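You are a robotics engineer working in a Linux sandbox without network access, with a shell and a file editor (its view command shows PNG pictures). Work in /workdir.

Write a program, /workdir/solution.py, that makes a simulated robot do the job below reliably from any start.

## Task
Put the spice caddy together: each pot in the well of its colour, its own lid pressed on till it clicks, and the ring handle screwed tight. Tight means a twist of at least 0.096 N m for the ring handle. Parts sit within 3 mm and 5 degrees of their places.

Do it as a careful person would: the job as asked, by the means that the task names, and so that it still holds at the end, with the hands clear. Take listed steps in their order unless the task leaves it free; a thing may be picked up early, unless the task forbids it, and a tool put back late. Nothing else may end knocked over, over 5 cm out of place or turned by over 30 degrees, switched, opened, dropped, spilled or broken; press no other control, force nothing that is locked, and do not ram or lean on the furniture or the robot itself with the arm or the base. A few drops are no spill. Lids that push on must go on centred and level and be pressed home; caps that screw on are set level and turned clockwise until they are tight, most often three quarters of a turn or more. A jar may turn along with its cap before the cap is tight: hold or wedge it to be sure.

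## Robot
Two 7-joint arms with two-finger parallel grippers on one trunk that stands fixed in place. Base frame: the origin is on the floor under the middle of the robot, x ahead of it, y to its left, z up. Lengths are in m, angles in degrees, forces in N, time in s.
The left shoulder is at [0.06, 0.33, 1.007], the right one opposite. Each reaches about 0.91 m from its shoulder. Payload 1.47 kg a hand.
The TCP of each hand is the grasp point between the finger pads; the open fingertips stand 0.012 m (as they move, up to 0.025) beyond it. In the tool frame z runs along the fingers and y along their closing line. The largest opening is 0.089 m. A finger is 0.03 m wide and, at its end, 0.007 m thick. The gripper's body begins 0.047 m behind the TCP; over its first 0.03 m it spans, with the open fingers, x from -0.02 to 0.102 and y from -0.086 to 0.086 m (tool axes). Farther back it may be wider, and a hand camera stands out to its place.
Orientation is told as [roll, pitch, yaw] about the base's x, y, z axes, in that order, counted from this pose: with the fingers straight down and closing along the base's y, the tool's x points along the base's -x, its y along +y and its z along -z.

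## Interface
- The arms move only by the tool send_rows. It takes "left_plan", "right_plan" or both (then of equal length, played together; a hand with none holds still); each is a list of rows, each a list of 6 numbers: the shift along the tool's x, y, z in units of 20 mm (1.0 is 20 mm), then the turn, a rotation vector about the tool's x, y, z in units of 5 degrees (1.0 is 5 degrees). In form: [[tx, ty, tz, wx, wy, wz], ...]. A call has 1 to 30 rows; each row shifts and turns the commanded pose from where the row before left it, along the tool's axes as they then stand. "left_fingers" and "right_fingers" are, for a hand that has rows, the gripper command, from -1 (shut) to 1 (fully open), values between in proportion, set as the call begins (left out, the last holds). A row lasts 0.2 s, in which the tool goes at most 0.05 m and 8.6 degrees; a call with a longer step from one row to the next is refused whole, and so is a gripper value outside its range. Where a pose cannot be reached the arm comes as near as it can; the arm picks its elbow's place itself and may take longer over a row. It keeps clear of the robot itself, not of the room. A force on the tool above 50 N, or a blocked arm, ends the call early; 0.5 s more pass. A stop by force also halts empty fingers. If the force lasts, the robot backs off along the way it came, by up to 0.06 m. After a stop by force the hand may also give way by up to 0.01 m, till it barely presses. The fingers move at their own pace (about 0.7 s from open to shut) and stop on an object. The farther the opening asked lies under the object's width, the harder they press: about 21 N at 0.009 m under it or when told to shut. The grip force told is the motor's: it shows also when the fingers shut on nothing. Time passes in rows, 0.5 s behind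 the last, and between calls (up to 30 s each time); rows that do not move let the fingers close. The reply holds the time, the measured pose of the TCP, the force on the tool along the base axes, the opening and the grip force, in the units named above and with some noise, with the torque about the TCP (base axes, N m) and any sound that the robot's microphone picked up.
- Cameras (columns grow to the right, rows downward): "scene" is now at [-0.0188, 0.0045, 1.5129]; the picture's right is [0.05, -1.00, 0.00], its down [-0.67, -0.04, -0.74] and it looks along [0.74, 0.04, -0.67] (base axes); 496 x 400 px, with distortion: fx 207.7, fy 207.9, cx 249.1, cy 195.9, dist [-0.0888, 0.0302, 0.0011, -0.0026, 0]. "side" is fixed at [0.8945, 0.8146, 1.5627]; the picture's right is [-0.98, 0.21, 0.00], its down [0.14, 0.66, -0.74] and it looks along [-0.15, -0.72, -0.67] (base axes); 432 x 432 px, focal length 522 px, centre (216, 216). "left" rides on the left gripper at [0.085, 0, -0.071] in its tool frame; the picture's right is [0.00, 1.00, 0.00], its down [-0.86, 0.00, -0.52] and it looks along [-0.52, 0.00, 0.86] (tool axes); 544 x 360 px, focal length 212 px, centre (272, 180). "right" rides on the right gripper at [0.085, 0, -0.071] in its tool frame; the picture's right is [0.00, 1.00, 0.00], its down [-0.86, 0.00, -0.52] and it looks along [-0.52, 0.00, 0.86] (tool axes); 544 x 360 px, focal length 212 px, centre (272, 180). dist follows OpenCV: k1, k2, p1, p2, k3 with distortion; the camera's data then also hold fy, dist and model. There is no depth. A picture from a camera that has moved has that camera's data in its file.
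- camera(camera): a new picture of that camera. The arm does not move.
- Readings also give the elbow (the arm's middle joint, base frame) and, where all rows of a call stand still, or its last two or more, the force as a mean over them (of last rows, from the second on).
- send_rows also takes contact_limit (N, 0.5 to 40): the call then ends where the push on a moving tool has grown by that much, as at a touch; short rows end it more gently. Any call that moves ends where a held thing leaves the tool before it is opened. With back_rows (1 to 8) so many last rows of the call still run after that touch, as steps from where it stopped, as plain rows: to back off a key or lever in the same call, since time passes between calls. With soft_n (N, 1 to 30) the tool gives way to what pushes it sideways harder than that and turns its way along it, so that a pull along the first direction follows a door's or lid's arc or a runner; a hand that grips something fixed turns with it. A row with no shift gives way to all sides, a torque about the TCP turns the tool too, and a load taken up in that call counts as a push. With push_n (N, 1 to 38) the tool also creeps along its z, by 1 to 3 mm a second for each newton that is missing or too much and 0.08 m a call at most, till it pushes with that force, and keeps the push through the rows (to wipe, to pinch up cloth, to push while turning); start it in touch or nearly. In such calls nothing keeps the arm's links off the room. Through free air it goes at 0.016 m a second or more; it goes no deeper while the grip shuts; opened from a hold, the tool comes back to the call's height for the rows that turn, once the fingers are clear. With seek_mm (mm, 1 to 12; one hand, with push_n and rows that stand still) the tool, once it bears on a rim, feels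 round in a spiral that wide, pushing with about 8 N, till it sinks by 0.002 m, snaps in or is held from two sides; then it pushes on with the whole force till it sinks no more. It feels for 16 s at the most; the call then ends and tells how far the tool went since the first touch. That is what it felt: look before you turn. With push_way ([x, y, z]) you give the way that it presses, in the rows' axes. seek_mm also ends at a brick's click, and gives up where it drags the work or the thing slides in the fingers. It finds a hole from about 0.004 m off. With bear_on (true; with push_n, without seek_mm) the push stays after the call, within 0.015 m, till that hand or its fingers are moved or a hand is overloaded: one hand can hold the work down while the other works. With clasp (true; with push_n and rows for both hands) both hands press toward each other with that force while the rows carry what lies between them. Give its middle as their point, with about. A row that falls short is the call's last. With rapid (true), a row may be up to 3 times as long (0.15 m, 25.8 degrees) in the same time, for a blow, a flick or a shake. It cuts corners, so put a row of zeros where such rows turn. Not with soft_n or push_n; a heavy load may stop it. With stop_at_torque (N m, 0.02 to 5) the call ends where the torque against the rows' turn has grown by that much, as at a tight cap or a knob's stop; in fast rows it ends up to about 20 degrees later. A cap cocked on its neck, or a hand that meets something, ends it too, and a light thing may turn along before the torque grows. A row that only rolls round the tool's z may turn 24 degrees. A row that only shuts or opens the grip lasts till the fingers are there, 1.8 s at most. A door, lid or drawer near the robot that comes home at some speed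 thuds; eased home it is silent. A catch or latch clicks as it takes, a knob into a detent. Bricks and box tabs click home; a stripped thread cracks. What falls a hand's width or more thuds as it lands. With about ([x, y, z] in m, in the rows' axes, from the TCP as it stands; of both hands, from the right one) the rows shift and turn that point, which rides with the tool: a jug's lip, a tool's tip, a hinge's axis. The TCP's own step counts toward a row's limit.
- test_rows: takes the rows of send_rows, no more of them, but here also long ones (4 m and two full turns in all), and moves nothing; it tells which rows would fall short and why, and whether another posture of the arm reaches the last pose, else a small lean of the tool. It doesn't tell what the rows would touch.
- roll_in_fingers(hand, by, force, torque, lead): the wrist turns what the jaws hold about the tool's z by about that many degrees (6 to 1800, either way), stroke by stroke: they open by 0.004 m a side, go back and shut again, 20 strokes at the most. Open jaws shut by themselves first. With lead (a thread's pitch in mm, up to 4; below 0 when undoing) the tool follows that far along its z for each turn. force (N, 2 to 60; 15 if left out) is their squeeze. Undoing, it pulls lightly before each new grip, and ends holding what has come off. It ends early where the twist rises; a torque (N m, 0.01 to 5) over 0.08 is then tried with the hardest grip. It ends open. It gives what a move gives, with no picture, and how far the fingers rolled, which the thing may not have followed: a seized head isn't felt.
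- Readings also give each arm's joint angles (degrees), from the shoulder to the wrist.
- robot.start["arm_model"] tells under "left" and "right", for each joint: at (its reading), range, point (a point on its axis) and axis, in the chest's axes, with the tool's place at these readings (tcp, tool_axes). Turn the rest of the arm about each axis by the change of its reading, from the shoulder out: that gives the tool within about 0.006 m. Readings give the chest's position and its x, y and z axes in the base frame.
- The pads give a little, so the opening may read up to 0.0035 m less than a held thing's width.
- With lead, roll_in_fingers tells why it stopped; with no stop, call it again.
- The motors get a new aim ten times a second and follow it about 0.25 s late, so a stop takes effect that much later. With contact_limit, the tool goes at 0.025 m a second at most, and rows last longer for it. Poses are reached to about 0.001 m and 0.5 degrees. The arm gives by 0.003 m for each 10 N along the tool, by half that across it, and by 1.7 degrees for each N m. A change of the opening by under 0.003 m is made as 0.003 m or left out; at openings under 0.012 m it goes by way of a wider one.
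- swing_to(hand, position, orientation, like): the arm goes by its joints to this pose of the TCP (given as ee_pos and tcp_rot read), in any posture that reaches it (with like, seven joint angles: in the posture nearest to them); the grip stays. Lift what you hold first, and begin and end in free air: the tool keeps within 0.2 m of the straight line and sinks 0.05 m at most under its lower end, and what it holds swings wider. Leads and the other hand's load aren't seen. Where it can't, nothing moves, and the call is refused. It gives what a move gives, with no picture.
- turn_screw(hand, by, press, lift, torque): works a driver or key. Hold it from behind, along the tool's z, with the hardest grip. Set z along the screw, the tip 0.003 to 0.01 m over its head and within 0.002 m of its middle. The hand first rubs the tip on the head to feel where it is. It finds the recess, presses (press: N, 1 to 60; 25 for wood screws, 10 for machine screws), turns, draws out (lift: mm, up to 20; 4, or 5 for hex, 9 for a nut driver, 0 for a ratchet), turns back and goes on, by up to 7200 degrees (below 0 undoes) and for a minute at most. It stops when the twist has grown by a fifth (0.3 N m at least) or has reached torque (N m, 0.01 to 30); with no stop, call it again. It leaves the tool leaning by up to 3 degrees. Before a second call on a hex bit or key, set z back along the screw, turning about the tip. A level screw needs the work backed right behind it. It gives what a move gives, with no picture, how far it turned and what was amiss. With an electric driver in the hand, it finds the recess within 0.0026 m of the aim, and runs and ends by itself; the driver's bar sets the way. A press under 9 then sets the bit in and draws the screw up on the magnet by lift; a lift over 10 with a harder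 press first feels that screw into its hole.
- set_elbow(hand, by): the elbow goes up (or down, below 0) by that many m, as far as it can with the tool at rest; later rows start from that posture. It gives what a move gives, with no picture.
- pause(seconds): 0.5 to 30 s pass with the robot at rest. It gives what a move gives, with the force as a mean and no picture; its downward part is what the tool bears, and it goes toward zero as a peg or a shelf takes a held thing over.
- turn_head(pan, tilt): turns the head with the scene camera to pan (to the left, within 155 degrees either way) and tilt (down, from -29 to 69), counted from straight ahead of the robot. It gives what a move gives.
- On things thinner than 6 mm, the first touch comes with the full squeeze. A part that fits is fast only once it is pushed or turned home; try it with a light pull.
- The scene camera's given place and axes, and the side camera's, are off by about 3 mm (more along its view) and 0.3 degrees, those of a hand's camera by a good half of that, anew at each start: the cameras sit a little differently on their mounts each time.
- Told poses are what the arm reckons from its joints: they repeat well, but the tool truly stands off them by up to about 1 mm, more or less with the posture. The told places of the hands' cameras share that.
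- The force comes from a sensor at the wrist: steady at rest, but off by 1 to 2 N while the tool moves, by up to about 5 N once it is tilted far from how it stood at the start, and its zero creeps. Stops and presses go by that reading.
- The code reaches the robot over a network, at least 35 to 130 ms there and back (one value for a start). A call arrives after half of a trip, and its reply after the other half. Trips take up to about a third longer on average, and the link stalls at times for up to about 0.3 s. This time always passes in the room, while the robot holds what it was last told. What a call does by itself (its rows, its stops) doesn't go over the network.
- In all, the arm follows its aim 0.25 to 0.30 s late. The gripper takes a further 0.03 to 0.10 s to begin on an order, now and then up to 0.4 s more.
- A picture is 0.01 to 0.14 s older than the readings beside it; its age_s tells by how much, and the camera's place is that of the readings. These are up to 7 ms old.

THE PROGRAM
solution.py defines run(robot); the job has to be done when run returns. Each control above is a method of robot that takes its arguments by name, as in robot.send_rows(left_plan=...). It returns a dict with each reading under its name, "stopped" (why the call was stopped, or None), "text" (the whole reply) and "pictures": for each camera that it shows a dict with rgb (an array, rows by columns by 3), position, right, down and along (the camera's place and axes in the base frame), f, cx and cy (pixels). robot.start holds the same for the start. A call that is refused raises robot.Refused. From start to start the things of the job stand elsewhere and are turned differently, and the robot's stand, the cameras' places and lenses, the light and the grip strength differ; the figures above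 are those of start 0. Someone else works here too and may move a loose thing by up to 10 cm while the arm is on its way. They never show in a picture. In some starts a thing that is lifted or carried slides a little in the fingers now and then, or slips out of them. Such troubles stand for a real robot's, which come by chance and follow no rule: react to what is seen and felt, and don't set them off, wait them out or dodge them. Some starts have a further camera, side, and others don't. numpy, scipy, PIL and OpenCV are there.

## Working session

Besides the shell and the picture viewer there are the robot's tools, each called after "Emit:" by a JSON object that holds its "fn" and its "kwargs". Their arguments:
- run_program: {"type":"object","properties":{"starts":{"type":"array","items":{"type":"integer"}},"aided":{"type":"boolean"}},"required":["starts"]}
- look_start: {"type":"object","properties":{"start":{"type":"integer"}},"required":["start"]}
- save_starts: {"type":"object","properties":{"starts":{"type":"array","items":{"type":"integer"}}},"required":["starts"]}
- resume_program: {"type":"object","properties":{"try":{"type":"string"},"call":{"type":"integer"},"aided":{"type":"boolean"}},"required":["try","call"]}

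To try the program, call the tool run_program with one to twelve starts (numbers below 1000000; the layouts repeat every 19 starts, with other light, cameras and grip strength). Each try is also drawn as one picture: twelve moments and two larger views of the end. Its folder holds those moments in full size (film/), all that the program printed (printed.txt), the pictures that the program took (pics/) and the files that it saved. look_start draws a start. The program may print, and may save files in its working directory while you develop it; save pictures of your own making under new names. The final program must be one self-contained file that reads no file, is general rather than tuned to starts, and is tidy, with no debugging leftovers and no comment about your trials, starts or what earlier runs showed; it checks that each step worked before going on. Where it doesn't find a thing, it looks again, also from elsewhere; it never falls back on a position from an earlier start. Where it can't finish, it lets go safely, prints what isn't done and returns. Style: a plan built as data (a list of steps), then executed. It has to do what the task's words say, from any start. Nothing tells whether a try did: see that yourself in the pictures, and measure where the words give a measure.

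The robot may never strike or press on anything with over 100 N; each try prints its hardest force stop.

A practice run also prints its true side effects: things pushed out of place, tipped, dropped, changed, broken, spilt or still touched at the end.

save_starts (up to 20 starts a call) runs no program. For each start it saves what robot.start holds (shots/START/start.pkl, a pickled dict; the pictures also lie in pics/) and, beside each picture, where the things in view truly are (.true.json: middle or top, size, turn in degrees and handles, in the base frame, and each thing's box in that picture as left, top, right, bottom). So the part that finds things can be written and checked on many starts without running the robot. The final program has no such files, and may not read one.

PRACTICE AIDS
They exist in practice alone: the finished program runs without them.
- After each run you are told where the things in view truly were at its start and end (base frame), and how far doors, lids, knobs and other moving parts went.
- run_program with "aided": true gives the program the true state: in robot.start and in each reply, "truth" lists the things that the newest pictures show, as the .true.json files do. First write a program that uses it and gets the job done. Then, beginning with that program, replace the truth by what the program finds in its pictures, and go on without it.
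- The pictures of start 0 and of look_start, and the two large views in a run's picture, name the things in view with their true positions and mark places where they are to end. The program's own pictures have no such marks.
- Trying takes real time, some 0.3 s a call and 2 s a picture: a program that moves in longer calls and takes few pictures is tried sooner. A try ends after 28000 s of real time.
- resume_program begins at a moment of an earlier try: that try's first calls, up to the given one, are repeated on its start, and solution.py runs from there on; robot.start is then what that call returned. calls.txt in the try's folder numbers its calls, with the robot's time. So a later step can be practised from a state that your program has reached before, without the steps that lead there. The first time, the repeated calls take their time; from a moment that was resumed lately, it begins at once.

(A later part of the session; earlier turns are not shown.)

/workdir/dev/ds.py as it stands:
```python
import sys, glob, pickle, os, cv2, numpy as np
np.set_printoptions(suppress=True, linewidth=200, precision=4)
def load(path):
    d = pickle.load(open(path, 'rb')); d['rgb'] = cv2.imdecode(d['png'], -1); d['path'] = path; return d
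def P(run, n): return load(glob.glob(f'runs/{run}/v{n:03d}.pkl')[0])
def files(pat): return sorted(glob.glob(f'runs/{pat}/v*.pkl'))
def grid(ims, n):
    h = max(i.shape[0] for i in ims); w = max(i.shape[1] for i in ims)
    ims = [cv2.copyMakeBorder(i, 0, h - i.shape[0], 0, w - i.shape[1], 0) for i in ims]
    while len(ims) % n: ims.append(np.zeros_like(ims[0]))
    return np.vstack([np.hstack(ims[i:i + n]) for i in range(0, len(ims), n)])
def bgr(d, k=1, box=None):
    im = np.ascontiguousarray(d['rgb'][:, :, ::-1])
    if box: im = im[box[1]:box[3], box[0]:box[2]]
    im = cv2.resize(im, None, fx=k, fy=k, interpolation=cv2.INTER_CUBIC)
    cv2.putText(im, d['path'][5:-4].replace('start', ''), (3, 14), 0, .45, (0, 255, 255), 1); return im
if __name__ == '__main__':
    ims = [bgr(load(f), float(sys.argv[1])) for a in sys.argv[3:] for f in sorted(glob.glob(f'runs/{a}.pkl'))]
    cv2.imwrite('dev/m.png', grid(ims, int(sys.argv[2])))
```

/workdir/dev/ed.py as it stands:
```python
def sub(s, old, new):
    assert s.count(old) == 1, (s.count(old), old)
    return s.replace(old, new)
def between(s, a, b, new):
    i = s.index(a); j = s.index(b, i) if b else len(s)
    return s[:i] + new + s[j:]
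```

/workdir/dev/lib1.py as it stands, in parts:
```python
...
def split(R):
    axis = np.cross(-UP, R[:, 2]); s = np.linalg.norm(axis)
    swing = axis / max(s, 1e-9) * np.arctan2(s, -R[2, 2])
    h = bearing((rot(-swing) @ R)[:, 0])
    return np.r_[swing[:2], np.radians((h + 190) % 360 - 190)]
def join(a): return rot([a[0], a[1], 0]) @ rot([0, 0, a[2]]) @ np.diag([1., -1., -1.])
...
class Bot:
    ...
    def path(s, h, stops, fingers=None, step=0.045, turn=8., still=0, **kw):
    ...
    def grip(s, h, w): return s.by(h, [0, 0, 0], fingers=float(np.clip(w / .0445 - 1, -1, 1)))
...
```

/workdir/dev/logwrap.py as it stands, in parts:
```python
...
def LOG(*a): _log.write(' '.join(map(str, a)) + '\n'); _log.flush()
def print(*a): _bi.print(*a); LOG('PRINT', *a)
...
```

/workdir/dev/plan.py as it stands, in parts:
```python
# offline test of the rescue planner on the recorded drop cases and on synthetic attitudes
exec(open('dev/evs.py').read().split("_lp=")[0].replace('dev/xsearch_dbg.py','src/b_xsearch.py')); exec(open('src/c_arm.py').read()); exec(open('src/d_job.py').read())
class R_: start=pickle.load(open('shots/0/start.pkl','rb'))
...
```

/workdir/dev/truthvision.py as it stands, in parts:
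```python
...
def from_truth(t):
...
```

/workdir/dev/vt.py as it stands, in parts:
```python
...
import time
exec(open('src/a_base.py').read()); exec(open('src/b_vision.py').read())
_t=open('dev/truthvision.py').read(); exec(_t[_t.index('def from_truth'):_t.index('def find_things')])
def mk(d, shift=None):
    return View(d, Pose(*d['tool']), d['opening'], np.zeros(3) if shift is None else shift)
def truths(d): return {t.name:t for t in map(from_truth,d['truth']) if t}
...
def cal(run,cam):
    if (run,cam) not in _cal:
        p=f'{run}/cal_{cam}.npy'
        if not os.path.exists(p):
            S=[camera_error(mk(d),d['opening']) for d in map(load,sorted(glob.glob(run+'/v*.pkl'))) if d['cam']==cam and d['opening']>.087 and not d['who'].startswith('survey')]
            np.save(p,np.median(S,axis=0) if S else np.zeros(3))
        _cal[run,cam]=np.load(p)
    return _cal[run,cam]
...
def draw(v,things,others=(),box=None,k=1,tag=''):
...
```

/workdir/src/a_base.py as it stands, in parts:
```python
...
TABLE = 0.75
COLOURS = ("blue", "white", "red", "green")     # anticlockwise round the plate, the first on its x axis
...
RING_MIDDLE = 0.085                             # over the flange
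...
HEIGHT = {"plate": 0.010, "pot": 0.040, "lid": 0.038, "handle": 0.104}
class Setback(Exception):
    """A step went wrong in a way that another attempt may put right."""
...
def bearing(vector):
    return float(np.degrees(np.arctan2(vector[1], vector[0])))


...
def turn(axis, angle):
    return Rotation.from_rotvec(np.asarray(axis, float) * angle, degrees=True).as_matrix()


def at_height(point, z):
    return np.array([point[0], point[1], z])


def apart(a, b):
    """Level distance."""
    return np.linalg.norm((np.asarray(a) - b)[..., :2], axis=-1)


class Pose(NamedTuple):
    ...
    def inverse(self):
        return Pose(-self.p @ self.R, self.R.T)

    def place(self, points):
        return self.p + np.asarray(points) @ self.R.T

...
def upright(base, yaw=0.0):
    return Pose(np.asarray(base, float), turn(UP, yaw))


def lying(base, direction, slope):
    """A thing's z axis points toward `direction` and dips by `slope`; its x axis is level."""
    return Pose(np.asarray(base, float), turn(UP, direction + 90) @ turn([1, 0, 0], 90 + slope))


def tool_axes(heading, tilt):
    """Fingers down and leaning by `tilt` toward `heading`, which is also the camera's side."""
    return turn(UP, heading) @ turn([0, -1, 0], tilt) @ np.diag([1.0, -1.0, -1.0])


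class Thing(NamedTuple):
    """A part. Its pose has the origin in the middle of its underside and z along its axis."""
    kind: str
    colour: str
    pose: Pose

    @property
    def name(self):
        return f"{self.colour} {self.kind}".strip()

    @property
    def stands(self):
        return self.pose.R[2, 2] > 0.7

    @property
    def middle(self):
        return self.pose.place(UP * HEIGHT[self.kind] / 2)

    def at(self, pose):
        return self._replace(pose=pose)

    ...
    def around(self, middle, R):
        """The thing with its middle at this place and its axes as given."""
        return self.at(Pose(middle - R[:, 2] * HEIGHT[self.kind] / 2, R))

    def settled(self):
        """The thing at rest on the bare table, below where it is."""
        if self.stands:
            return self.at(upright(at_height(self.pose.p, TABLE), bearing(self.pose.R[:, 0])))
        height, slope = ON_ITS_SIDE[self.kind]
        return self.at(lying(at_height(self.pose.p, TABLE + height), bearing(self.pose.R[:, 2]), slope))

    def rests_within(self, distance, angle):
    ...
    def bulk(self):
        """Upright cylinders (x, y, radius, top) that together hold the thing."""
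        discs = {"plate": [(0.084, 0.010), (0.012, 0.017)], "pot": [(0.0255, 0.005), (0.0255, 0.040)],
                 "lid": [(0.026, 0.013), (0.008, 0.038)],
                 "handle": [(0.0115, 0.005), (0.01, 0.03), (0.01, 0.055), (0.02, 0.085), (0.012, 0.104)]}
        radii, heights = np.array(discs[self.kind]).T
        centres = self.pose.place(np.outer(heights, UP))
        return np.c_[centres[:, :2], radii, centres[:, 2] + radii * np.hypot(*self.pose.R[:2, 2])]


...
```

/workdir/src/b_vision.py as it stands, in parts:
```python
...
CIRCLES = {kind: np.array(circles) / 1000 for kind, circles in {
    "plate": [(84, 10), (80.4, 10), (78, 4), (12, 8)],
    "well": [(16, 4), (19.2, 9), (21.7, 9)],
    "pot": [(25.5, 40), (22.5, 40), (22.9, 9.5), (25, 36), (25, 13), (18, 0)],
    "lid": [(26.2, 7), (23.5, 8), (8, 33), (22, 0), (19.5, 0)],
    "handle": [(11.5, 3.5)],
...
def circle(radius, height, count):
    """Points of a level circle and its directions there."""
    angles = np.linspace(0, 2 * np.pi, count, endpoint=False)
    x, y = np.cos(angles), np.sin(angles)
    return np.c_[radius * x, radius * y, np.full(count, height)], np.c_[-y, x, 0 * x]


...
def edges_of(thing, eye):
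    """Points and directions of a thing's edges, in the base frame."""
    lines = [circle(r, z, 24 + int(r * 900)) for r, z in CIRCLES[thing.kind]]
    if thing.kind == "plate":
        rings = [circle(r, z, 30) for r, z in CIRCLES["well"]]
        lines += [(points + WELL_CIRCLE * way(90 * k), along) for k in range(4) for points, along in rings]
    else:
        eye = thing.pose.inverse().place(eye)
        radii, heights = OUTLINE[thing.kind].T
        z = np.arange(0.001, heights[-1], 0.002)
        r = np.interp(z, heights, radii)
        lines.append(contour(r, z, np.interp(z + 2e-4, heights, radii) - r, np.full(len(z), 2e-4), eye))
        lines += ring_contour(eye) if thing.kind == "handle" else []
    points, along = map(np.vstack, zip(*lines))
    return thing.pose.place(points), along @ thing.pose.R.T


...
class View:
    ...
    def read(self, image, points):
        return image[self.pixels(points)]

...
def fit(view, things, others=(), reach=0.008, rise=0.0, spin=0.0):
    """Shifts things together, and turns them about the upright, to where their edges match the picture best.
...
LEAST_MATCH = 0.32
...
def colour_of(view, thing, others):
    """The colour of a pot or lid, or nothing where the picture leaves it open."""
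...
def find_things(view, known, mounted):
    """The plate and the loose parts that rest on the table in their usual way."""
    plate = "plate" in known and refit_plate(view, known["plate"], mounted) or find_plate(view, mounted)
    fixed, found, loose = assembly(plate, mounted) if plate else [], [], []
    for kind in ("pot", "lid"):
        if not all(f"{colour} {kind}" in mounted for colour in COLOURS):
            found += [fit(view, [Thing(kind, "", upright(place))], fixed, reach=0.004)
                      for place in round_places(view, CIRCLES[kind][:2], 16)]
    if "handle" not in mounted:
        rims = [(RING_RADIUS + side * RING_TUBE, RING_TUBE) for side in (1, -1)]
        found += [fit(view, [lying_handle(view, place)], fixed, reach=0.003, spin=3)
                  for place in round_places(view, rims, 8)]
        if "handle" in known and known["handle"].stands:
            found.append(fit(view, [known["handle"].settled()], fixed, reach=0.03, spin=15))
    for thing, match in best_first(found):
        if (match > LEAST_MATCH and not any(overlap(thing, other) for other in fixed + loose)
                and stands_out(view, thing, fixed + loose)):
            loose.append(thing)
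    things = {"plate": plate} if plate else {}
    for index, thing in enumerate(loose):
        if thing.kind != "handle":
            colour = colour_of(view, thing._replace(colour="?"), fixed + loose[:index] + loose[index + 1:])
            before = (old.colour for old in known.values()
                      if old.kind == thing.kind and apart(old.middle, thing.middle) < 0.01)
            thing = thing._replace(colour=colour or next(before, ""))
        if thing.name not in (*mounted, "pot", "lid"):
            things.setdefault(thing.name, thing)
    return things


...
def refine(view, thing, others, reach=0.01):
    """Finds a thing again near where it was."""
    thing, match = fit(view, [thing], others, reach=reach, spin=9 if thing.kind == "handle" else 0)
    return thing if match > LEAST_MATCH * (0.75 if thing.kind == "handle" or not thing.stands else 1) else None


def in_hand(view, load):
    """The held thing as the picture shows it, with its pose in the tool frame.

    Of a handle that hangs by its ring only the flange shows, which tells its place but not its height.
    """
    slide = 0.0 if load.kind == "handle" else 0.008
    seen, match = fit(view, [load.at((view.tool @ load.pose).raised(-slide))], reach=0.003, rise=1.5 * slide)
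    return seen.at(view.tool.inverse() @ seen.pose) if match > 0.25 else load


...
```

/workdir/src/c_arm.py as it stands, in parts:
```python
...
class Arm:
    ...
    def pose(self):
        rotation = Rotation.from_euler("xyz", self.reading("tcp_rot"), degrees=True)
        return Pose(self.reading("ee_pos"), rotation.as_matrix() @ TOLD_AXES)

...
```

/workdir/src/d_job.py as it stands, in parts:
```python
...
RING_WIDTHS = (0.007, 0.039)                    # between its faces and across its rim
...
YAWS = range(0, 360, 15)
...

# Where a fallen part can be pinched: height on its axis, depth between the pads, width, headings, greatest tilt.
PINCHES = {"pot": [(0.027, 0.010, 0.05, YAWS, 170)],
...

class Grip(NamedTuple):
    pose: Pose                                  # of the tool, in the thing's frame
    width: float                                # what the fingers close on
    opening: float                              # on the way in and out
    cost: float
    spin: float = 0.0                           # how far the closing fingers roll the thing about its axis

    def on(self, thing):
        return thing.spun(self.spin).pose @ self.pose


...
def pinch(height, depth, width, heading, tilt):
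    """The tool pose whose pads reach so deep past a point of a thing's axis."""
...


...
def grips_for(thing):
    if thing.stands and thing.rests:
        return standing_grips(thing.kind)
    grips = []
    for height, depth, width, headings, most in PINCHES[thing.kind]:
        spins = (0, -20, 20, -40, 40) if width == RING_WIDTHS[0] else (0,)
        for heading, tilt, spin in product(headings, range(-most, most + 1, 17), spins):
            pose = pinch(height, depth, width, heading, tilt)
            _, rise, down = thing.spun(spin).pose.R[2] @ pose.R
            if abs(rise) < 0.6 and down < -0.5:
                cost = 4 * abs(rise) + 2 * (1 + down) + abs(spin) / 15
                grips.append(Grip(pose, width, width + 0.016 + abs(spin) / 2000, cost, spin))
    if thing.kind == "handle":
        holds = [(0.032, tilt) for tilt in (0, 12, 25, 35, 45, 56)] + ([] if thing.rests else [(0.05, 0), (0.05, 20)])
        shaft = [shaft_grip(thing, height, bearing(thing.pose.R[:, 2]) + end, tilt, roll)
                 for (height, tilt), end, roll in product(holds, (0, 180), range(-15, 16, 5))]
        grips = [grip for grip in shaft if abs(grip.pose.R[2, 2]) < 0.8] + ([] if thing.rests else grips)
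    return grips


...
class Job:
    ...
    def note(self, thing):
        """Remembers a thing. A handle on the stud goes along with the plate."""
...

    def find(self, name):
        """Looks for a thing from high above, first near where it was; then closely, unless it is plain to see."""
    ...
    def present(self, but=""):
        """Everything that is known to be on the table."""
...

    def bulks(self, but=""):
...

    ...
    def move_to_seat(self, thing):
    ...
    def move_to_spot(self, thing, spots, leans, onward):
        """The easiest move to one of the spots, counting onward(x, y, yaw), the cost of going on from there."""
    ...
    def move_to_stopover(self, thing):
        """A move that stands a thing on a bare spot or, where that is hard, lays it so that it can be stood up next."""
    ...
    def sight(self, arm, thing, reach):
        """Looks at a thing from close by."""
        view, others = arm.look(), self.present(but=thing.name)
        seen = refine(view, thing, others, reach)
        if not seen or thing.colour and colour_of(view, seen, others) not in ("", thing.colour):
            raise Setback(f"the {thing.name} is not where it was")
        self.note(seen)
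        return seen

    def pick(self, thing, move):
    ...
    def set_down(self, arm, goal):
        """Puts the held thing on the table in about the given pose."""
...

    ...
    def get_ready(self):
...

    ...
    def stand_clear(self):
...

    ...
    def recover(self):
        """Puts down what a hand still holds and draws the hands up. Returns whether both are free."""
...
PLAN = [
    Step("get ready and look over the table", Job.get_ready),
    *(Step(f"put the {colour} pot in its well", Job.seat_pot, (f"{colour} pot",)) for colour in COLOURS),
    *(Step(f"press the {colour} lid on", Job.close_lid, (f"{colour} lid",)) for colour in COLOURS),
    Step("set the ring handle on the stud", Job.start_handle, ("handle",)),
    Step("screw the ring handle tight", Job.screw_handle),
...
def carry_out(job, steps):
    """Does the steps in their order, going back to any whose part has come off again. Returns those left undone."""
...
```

```bash
cd /workdir && cat > dev/flipds.py <<'E'
exec(open('dev/vt.py').read())
import json
_d=load(files('033*')[0]); _A=np.array([_d['right'],_d['down'],_d['along']]); _R=_d['tool'][1]
_AT=_A@_R; _PT=(np.array(_d['position'])-_d['tool'][0])@_R
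def from_pic(run,name,opening=.0888):
    d=json.load(open(f'runs/{run}/pics/{name}.json')); d['rgb']=cv2.imread(f'runs/{run}/pics/{name}.png')[:,:,::-1].copy()
    A=np.array([d['right'],d['down'],d['along']]); R=A.T@_AT; U,_,V=np.linalg.svd(R); R=U@V
    d['tool']=(np.array(d['position'])-R@_PT,R); d['opening']=opening; d['cam']=name.split('_')[1]; d['path']=name; return d
def flipped(p): return Thing('pot','green',lying(at_height(p,TABLE+.04),0,90))
NAMES=[os.path.basename(f)[:-4] for f in sorted(glob.glob('runs/031_start305/pics/*.png')) if int(os.path.basename(f)[:3])>=157]
LOW=('166','181','236','247','257','266')
def flipviews():
    for n in NAMES:
        d=from_pic('031_start305',n,.064 if n[:3] in LOW else .0888); yield n,mk(d,cal('runs/033_start305',d['cam']))
E
cat > dev/f1.py <<'E'
exec(open('dev/flipds.py').read())
base=CIRCLES['pot'].copy()
opts={'same':base,'a':np.array([(25,9.5),(18,0),(25,13),(25,36),(25.5,40)])/1000,'b':np.array([(25,9.5),(18,0),(18,6),(25,13),(25,36),(25.5,40)])/1000,'c':np.array([(25,9.5),(17.5,0),(25,13),(25,36)])/1000}
ims=[]
for n,v in flipviews():
    p=np.array([.657,.162,0]) if int(n[:3])>=228 else np.array([.657,.162,0])
    CIRCLES['pot']=opts['a']
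    t,m=fit(v,[flipped(p)],reach=.02)
    if m<.3: t,m=fit(v,[flipped(p)],reach=.06)
    p=t.middle; out=[]
    ims.append(draw(v,[t],box=(t.middle,110),tag=n))
    for k,c in opts.items():
        CIRCLES['pot']=c; out.append(f'{k} {fit(v,[flipped(p)],reach=.004)[1]:.2f}')
    CIRCLES['pot']=base; u,mu=fit(v,[Thing('pot','green',upright(at_height(p,TABLE)))],reach=.008)
    print(n,p.round(4),*out,f'| upright {mu:.2f}',colour_of(v,t,[]))
cv2.imwrite('dev/m.png',grid(ims,8))
E
python3 dev/f1.py
```

```text
157_left [0.657  0.1602 0.77  ] same 0.54 a 0.65 b 0.63 c 0.71 | upright 0.50 
161_right [0.657  0.1592 0.77  ] same 0.41 a 0.50 b 0.49 c 0.54 | upright 0.41 green
163_right [0.6575 0.1593 0.77  ] same 0.45 a 0.67 b 0.64 c 0.71 | upright 0.44 
166_right [0.6577 0.1593 0.77  ] same 0.36 a 0.54 b 0.50 c 0.53 | upright 0.31 
174_left [0.6574 0.1596 0.77  ] same 0.52 a 0.59 b 0.55 c 0.64 | upright 0.41 
178_right [0.6572 0.1596 0.77  ] same 0.47 a 0.68 b 0.64 c 0.71 | upright 0.43 
181_right [0.6572 0.1595 0.77  ] same 0.37 a 0.54 b 0.52 c 0.54 | upright 0.32 
187_left [0.6577 0.1603 0.77  ] same 0.50 a 0.59 b 0.55 c 0.64 | upright 0.42 
189_left [0.6569 0.1603 0.77  ] same 0.43 a 0.52 b 0.52 c 0.58 | upright 0.33 
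191_left [0.6576 0.16   0.77  ] same 0.39 a 0.49 b 0.51 c 0.58 | upright 0.33 green
193_left [0.6561 0.1596 0.77  ] same 0.40 a 0.53 b 0.53 c 0.56 | upright 0.32 
196_left [0.6561 0.1598 0.77  ] same 0.37 a 0.50 b 0.50 c 0.54 | upright 0.32 green
198_left [0.6565 0.1597 0.77  ] same 0.47 a 0.64 b 0.63 c 0.66 | upright 0.42 
200_left [0.6566 0.1584 0.77  ] same 0.38 a 0.43 b 0.43 c 0.45 | upright 0.33 green
207_left [0.6577 0.1631 0.77  ] same 0.51 a 0.58 b 0.55 c 0.64 | upright 0.42 
209_left [0.6571 0.163  0.77  ] same 0.42 a 0.52 b 0.53 c 0.57 | upright 0.33 
211_left [0.658  0.1633 0.77  ] same 0.40 a 0.49 b 0.50 c 0.58 | upright 0.33 green
214_left [0.6569 0.1626 0.77  ] same 0.43 a 0.57 b 0.56 c 0.58 | upright 0.36 
217_left [0.6565 0.1625 0.77  ] same 0.35 a 0.48 b 0.49 c 0.53 | upright 0.31 green
219_left [0.6567 0.1628 0.77  ] same 0.44 a 0.62 b 0.60 c 0.64 | upright 0.43 
221_left [0.6572 0.1614 0.77  ] same 0.39 a 0.44 b 0.45 c 0.45 | upright 0.29 green
228_left [0.6581 0.1631 0.77  ] same 0.50 a 0.58 b 0.54 c 0.63 | upright 0.42 
232_right [0.6586 0.1626 0.77  ] same 0.45 a 0.66 b 0.63 c 0.72 | upright 0.42 
236_right [0.6584 0.1626 0.77  ] same 0.39 a 0.57 b 0.55 c 0.59 | upright 0.30 
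242_left [0.6581 0.1629 0.77  ] same 0.49 a 0.56 b 0.52 c 0.62 | upright 0.42 
244_left [0.6573 0.1627 0.77  ] same 0.43 a 0.60 b 0.59 c 0.59 | upright 0.36 
247_left [0.657  0.1627 0.77  ] same 0.33 a 0.45 b 0.46 c 0.48 | upright 0.31 
251_left [0.6581 0.1629 0.77  ] same 0.51 a 0.58 b 0.54 c 0.65 | upright 0.42 
254_left [0.657  0.1634 0.77  ] same 0.46 a 0.64 b 0.64 c 0.62 | upright 0.38 
257_left [0.6574 0.1626 0.77  ] same 0.35 a 0.45 b 0.46 c 0.48 | upright 0.29 
261_left [0.6583 0.1629 0.77  ] same 0.49 a 0.57 b 0.53 c 0.63 | upright 0.43 
263_left [0.6576 0.1634 0.77  ] same 0.45 a 0.62 b 0.62 c 0.61 | upright 0.38 
266_left [0.6574 0.1628 0.77  ] same 0.35 a 0.45 b 0.44 c 0.48 | upright 0.29 
```

View /workdir/dev/m.png

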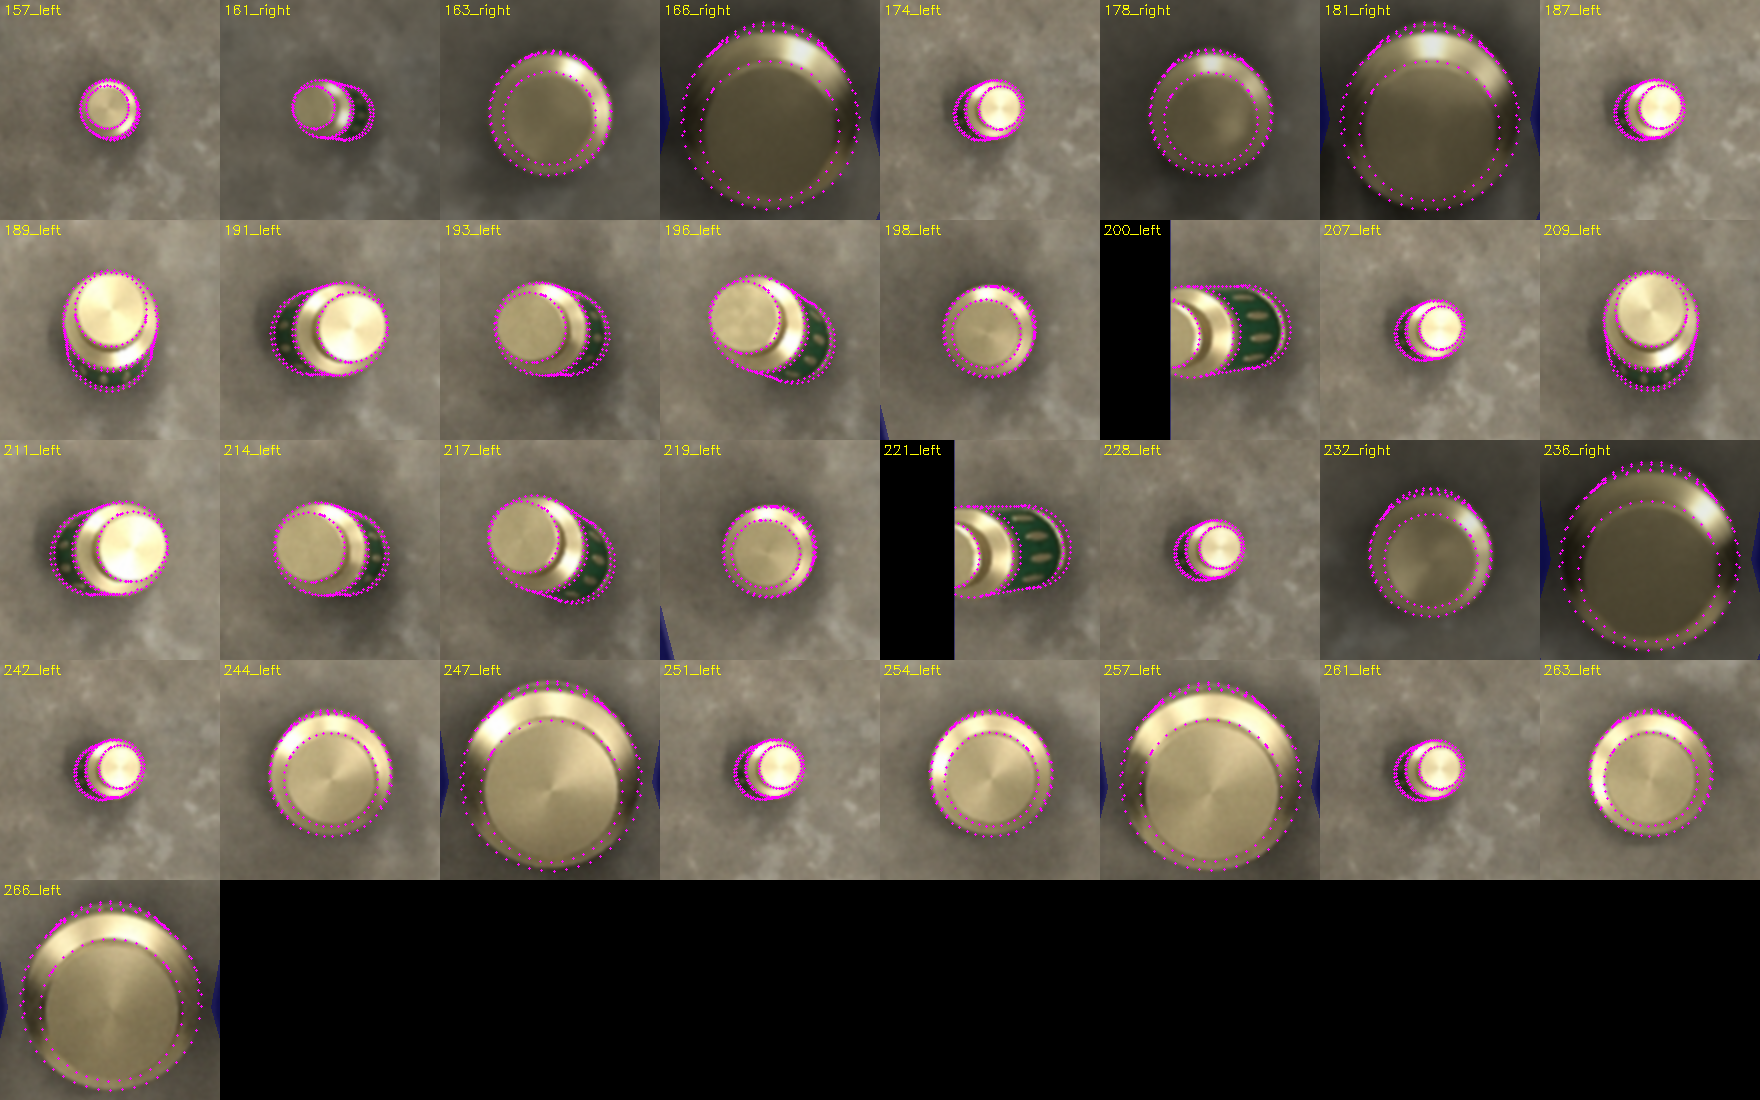

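```bash
cd /workdir && cp -r src dev/src_031 && python3 - <<'E'
exec(open('dev/ed.py').read())
p='src/a_base.py'; s=open(p).read()
s=sub(s,'''            return self.at(upright(at_height(self.pose.p, TABLE), bearing(self.pose.R[:, 0])))
''','''            return self.at(upright(at_height(self.pose.p, TABLE), bearing(self.pose.R[:, 0])))
        if self.kind == "pot" and self.pose.R[2, 2] < -0.7:
            return self.at(on_its_rim(self.middle))
''')
s=sub(s,'''def tool_axes(''','''def on_its_rim(place):
    """The pose of a pot that stands upside down on the table."""
    return lying(at_height(place, TABLE + HEIGHT["pot"]), 0, 90)


def tool_axes(''')
s=sub(s,'''"pot": [(0.0255, 0.005), (0.0255, 0.040)],''','''"pot": [(0.018, 0.0), (0.0255, 0.005), (0.0255, 0.040)],''')
open(p,'w').write(s)
p='src/b_vision.py'; s=open(p).read()
s=sub(s,'''    "lid": [(26.2, 7),''','''    "pot from below": [(17.5, 0), (25, 9.5), (25, 13), (25, 36), (25.5, 40)],
    "lid": [(26.2, 7),''')
s=sub(s,'''    lines = [circle(r, z, 24 + int(r * 900)) for r, z in CIRCLES[thing.kind]]
''','''    eye = thing.pose.inverse().place(eye)
    circles = CIRCLES["pot from below" if thing.kind == "pot" and eye[2] < 0 else thing.kind]
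    lines = [circle(r, z, 24 + int(r * 900)) for r, z in circles]
''')
s=sub(s,'''        eye = thing.pose.inverse().place(eye)
        radii, heights''','''        radii, heights''')
open(p,'w').write(s)
E
cat > dev/f2.py <<'E'
exec(open('dev/flipds.py').read())
cv2.setNumThreads(1)
if sys.argv[1]=='a':
  D=[]
  for n,v in flipviews():
    p=np.array([.657,.16 if int(n[:3])<207 else .163,0]); D.append((round(float(fit(v,[flipped(p)],reach=.004)[1]),2),round(float(fit(v,[Thing('pot','green',upright(at_height(p,TABLE)))],reach=.004)[1]),2)))
  print(D, 'least lead', min(a-b for a,b in D))
R={}
for f in files(sys.argv[2]):
    d=load(f); w=d['who']
    if not ('survey' in w or w.startswith('sight<pick')): continue
    v=None; T=truths(d); tl={from_truth(x).name:x['tilt'] for x in d['truth'] if from_truth(x)}
    for n,t in T.items():
        if t.kind not in('pot','lid') or n in d['mounted'] or tl[n]>3 or apart(t.middle,T['plate'].middle if 'plate' in T else [0,0,0])<.1: continue
        if 'survey' not in w and apart(t.middle,d['tool'][0])>.03: continue
        if t.kind=='lid' and np.random.rand()>.25: continue
        v=v or mk(d,d['shift'])
        if v.read(v.free,edges_of(t,v.eye)[0]).mean()<.8: continue
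        a=fit(v,[t.settled()],reach=.004)[1]; b=fit(v,[flipped(t.middle)],reach=.008)[1]
        R.setdefault((t.kind,'survey' if 'survey' in w else 'close'),[]).append((round(float(a-b),2),round(float(a),2),round(float(b),2),f[5:-4]+' '+n))
for k,x in R.items(): print(k,len(x),'median lead',np.median([y[0] for y in x]),sorted(x)[:6])
E
(timeout 550 python3 dev/f2.py a '028*' > dev/o0 2>&1 &) ; timeout 550 python3 dev/f2.py b '027*' > dev/o1 2>&1; sleep 20; cat dev/o0 dev/o1
```

```text
[(0.67, 0.5), (0.5, 0.41), (0.71, 0.44), (0.55, 0.31), (0.61, 0.42), (0.7, 0.43), (0.56, 0.32), (0.59, 0.41), (0.54, 0.33), (0.53, 0.33), (0.53, 0.34), (0.51, 0.29), (0.64, 0.43), (0.41, 0.22), (0.6, 0.42), (0.53, 0.33), (0.52, 0.33), (0.56, 0.37), (0.49, 0.29), (0.62, 0.43), (0.42, 0.22), (0.59, 0.42), (0.71, 0.42), (0.6, 0.31), (0.57, 0.42), (0.59, 0.36), (0.48, 0.28), (0.6, 0.42), (0.61, 0.38), (0.48, 0.28), (0.58, 0.42), (0.6, 0.38), (0.47, 0.29)] least lead 0.09000000000000002
('pot', 'survey') 214 median lead 0.14 [(-0.13, 0.4, 0.52, '028_start48/v009 blue pot'), (-0.06, 0.46, 0.53, '028_start46/v029 white pot'), (-0.06, 0.5, 0.56, '028_start54/v032 red pot'), (-0.06, 0.51, 0.56, '028_start54/v011 red pot'), (-0.06, 0.53, 0.59, '028_start50/v009 blue pot'), (-0.04, 0.51, 0.55, '028_start42/v009 blue pot')]
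('lid', 'survey') 81 median lead 0.21 [(-0.02, 0.47, 0.49, '028_start42/v111 white lid'), (-0.01, 0.44, 0.45, '028_start43/v006 white lid'), (0.0, 0.41, 0.4, '028_start50/v006 white lid'), (0.01, 0.55, 0.54, '028_start46/v179 white lid'), (0.02, 0.45, 0.43, '028_start14/v011 white lid'), (0.03, 0.46, 0.44, '028_start43/v110 white lid')]
('pot', 'close') 94 median lead 0.23 [(0.02, 0.49, 0.47, '028_start41/v080 green pot'), (0.03, 0.48, 0.45, '028_start41/v018 blue pot'), (0.05, 0.51, 0.47, '028_start41/v038 white pot'), (0.13, 0.45, 0.32, '028_start14/v065 white pot'), (0.13, 0.56, 0.42, '028_start45/v037 white pot'), (0.14, 0.55, 0.41, '028_start45/v056 red pot')]
('lid', 'close') 25 median lead 0.34 [(0.08, 0.56, 0.48, '028_start41/v136 white lid'), (0.14, 0.64, 0.5, '028_start46/v182 white lid'), (0.2, 0.66, 0.46, '028_start46/v185 white lid'), (0.23, 0.69, 0.46, '028_start43/v133 red lid'), (0.24, 0.66, 0.42, '028_start48/v124 white lid'), (0.27, 0.77, 0.5, '028_start45/v096 blue lid')]
('pot', 'survey') 201 median lead 0.15 [(-0.07, 0.49, 0.57, '027_start2/v009 blue pot'), (-0.04, 0.5, 0.55, '027_start1/v009 white pot'), (-0.04, 0.52, 0.56, '027_start19/v009 blue pot'), (-0.02, 0.58, 0.6, '027_start11/v030 red pot'), (0.0, 0.47, 0.47, '027_start15/v009 blue pot'), (0.0, 0.55, 0.54, '027_start11/v030 green pot')]
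('lid', 'survey') 87 median lead 0.24 [(-0.06, 0.53, 0.59, '027_start9/v027 white lid'), (-0.05, 0.55, 0.6, '027_start9/v146 white lid'), (-0.04, 0.47, 0.51, '027_start19/v006 white lid'), (-0.02, 0.52, 0.53, '027_start15/v113 white lid'), (0.0, 0.48, 0.48, '027_start1/v124 white lid'), (0.06, 0.47, 0.41, '027_start14/v006 blue lid')]
('pot', 'close') 89 median lead 0.23 [(-0.03, 0.45, 0.47, '027_start1/v039 white pot'), (0.08, 0.55, 0.47, '027_start1/v036 white pot'), (0.16, 0.58, 0.42, '027_start2/v060 red pot'), (0.18, 0.57, 0.39, '027_start17/v016 blue pot'), (0.18, 0.58, 0.4, '027_start17/v036 white pot'), (0.18, 0.58, 0.4, '027_start17/v077 green pot')]
('lid', 'close') 27 median lead 0.25 [(0.01, 0.51, 0.51, '027_start1/v129 white lid'), (0.09, 0.62, 0.53, '027_start1/v173 green lid'), (0.1, 0.67, 0.57, '027_start1/v182 green lid'), (0.12, 0.6, 0.48, '027_start1/v126 white lid'), (0.12, 0.62, 0.5, '027_start11/v122 white lid'), (0.16, 0.62, 0.45, '027_start15/v118 white lid')]
```

```bash
cd /workdir && python3 - <<'E'
exec(open('dev/ed.py').read())
p='src/a_base.py'; s=open(p).read()
s=sub(s,'''def on_its_rim(place):
    """The pose of a pot that stands upside down on the table."""
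    return lying(at_height(place, TABLE + HEIGHT["pot"]), 0, 90)


''','')
s=sub(s,'''        if self.kind == "pot" and self.pose.R[2, 2] < -0.7:
            return self.at(on_its_rim(self.middle))
''','''        if self.upside_down:
            return self.at(lying(at_height(self.middle, TABLE + HEIGHT["pot"]), 0, 90))
''')
s=sub(s,'''    @property
    def middle(self):''','''    @property
    def upside_down(self):
        """Only a pot can rest so."""
        return self.kind == "pot" and self.pose.R[2, 2] < -0.7

    @property
    def middle(self):''')
open(p,'w').write(s)

p='src/b_vision.py'; s=open(p).read()
s=sub(s,'''    if "handle" not in mounted:
        rims''','''    found += [fit(view, [old.settled()._replace(colour="")], fixed) for old in known.values() if old.upside_down]
    if "handle" not in mounted:
        rims''')
s=sub(s,'''def in_hand(view, load):''','''def end_for_end(view, pot, others):
    """The pot with its mouth and foot swapped, if a close picture bears that out clearly better."""
    swapped = pot.around(pot.middle, pot.pose.R @ turn([1, 0, 0], 180))
    (_, match), (swapped, rival) = (fit(view, [each], others, reach=0.01) for each in (pot, swapped))
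    return swapped if rival > max(match + 0.1, LEAST_MATCH) else None


def in_hand(view, load):''')
open(p,'w').write(s)

p='src/d_job.py'; s=open(p).read()
s=between(s,'# Where a fallen part can be pinched','class Grip(','''# Where a fallen part can be pinched: height on its axis, depth between the pads, width, headings, tilts.
PINCHES = {"pot": [(0.027, 0.010, 0.05, YAWS, range(-170, 171, 17)),
                   (0.016, 0.010, 0.05, YAWS, (-136, -125, 125, 136))],
           "lid": [(0.031, 0.005, 0.016, YAWS, range(-34, 35, 17)),
                   (0.0065, 0.008, 0.052, YAWS, range(-170, 171, 17))],
           "handle": [(RING_MIDDLE, 0.009, RING_WIDTHS[0], (0, 180), range(-119, 120, 17)),
                      (RING_MIDDLE, 0.002, RING_WIDTHS[0], (0, 180), range(-119, 120, 17)),
                      (RING_MIDDLE, 0.006, RING_WIDTHS[1], (90, 270), range(-119, 120, 17))]}


''')
s=sub(s,'headings, most in PINCHES','headings, tilts in PINCHES')
s=sub(s,'product(headings, range(-most, most + 1, 17), spins)','product(headings, tilts, spins)')
s=sub(s,'''        seen = refine(view, thing, others, reach)
''','''        swapped = thing.kind == "pot" and end_for_end(view, thing, others)
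        if swapped:
            self.note(swapped)
            raise Setback(f"the {thing.name} is the other way up")
        seen = refine(view, thing, others, reach)
''')
open(p,'w').write(s)
E
sh dev/mk; cat > dev/f3.py <<'E'
exec(open('dev/flipds.py').read()); exec(open('solution.py').read())
class R: start={'left_ee_pos':[.47,.44,1.07],'right_ee_pos':[.47,-.44,1.07],'left_tcp_rot':[0,31,180],'right_tcp_rot':[0,31,180]}
job=Job(R); job.mounted={f'{c} pot' for c in COLOURS[:3]}
V=dict(flipviews())
for n in ('157_left','161_right'):
    for t in find_things(V[n],job.things,job.mounted).values(): job.note(t)
    job.room.note(V[n],job.present())
job.room.places+=[np.array(p) for p in ((.606,.225),(.786,.222),(.584,.078))]
t=job.things['green pot']; print(t)
for n in ('163_right','166_right','178_right','244_left','247_left'): print(n,bool(end_for_end(V[n],t,[])))
job.note(end_for_end(V['163_right'],t,[]))
for n in ('157_left','161_right','174_left'):
    f=find_things(V[n],job.things,job.mounted).get('green pot'); print(n,f and (f.upside_down,f.rests,f.middle))
def att(P): return f"tilt {np.degrees(np.arctan2(P.R[2,0],-P.R[2,2])):.0f} head {bearing(P.R[:,0]):.0f}"
for p in [(.657,.16),(.786,.222),(.82,.1),(.58,.08),(.8,-.1),(.6,.3),(.55,-.05),(.68,.065)]:
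    t=flipped(np.r_[p,0]); job.note(t); out=[]; t0=time.time()
    for k in range(4):
        m=job.move_to_seat(t)
        if m: out.append(f'seat {m.cost:.1f}'); break
        m=job.move_to_stopover(t)
        if not m: out.append('NONE'); break
        out.append(f'{m.arm.side} {m.cost:.1f} {att(m.grip.on(t))} -> {att(m.goal@m.grip.pose)} lean {np.degrees(np.arccos(m.goal.R[2,2].clip(-1,1))):.0f} at {m.goal.p[:2].round(2)}'); t=t.at(m.goal).settled(); job.note(t)
    print(p,' | '.join(out),f'{time.time()-t0:.0f}s',flush=True)
E
python3 dev/f3.py
```

```text
Thing(kind='pot', colour='green', pose=Pose(p=array([0.6555, 0.1531, 0.75  ]), R=array([[1., 0., 0.],
       [0., 1., 0.],
       [0., 0., 1.]])))
163_right True
166_right True
178_right True
244_left True
247_left True
157_left (np.True_, np.True_, array([0.6568, 0.1602, 0.77  ]))
161_right (np.True_, np.True_, array([0.657 , 0.1591, 0.77  ]))
174_left (np.True_, np.True_, array([0.6572, 0.1598, 0.77  ]))
(0.657, 0.16) left 8.9 tilt 55 head -15 -> tilt -35 head 45 lean 90 at [0.64 0.16] | right 6.5 tilt 56 head 45 -> tilt -34 head -75 lean 0 at [0.62 0.15] | seat 3.6 18s
(0.786, 0.222) left 9.7 tilt 55 head -15 -> tilt -35 head 45 lean 90 at [0.64 0.16] | right 6.5 tilt 56 head 45 -> tilt -34 head -75 lean 0 at [0.62 0.15] | seat 3.6 22s
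(0.82, 0.1) left 9.8 tilt 55 head -15 -> tilt -35 head 45 lean 90 at [0.64 0.16] | right 6.5 tilt 56 head 45 -> tilt -34 head -75 lean 0 at [0.62 0.15] | seat 3.6 18s
(0.58, 0.08) left 9.2 tilt 55 head -30 -> tilt -35 head 45 lean 90 at [0.64 0.11] | left 6.8 tilt -22 head -135 -> tilt 51 head -15 lean 17 at [0.62 0.1 ] | seat 3.7 18s
(0.8, -0.1) left 15.6 tilt 55 head -15 -> tilt -35 head 45 lean 90 at [0.64 0.11] | left 6.8 tilt -22 head -135 -> tilt 51 head -15 lean 17 at [0.62 0.1 ] | seat 3.7 19s
(0.6, 0.3) left 9.5 tilt 55 head 0 -> tilt -35 head 45 lean 90 at [0.64 0.19] | right 6.6 tilt 56 head 45 -> tilt -34 head -75 lean 0 at [0.62 0.15] | seat 3.6 19s
(0.55, -0.05) left 9.8 tilt 55 head -45 -> tilt -35 head 45 lean 90 at [0.64 0.11] | left 6.8 tilt -22 head -135 -> tilt 51 head -15 lean 17 at [0.62 0.1 ] | seat 3.7 18s
(0.68, 0.065) left 9.8 tilt 55 head -60 -> tilt -35 head 45 lean 90 at [0.64 0.11] | left 6.8 tilt -22 head -135 -> tilt 51 head -15 lean 17 at [0.62 0.1 ] | seat 3.7 17s
```

```bash
cd /workdir && cat > dev/flipper.py <<'E'

def _run(robot):
    job = Job(robot); job.get_ready()
    name = np.random.default_rng().choice(COLOURS) + ' pot'; LOG('DROP flipping', name)
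    thing = job.find(name)
    for _ in range(9):
        try:
            if thing.upside_down and thing.rests: break
            spots = job.room.spots(job.bulks(but=name), thing.middle)
            if thing.stands:
                grips = [Grip(pinch(.02, .01, .05, h, t), .05, .066, 0) for h in YAWS for t in (55,)]
                _g = globals()['grips_for']; globals()['grips_for'] = lambda t: grips
                move = job.move_to_spot(thing, spots[:8], (90, -90), lambda x, y, yaw: abs(x - .62) * 60); globals()['grips_for'] = _g
            else:
                move = job.move_to_spot(thing, spots[:8], (180, 163, 197), lambda *a: 0)
                if not move: move = job.move_to_spot(thing, spots[:8], (90, -90), lambda x, y, yaw: np.random.rand() * 9)
            job.pick(thing, move); job.set_down(move.arm, move.goal)
            thing = job.things[name].settled(); job.note(thing)
        except Setback as s:
            LOG('PRINT flip', s); job.recover(); thing = job.find(name)
    job.stand_clear(); robot.start = dict(job.arms[0].readings)
    LOG('DROP flipped', thing.upside_down)
    job = Job(robot)
    left = carry_out(job, PLAN[:5]) + carry_out(job, PLAN[-1:])
    print("Not done: " + "; ".join(step.what for step in left) if left else "pots done")
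E
sh dev/mk logwrap flipper
```

```text
(no output)
```

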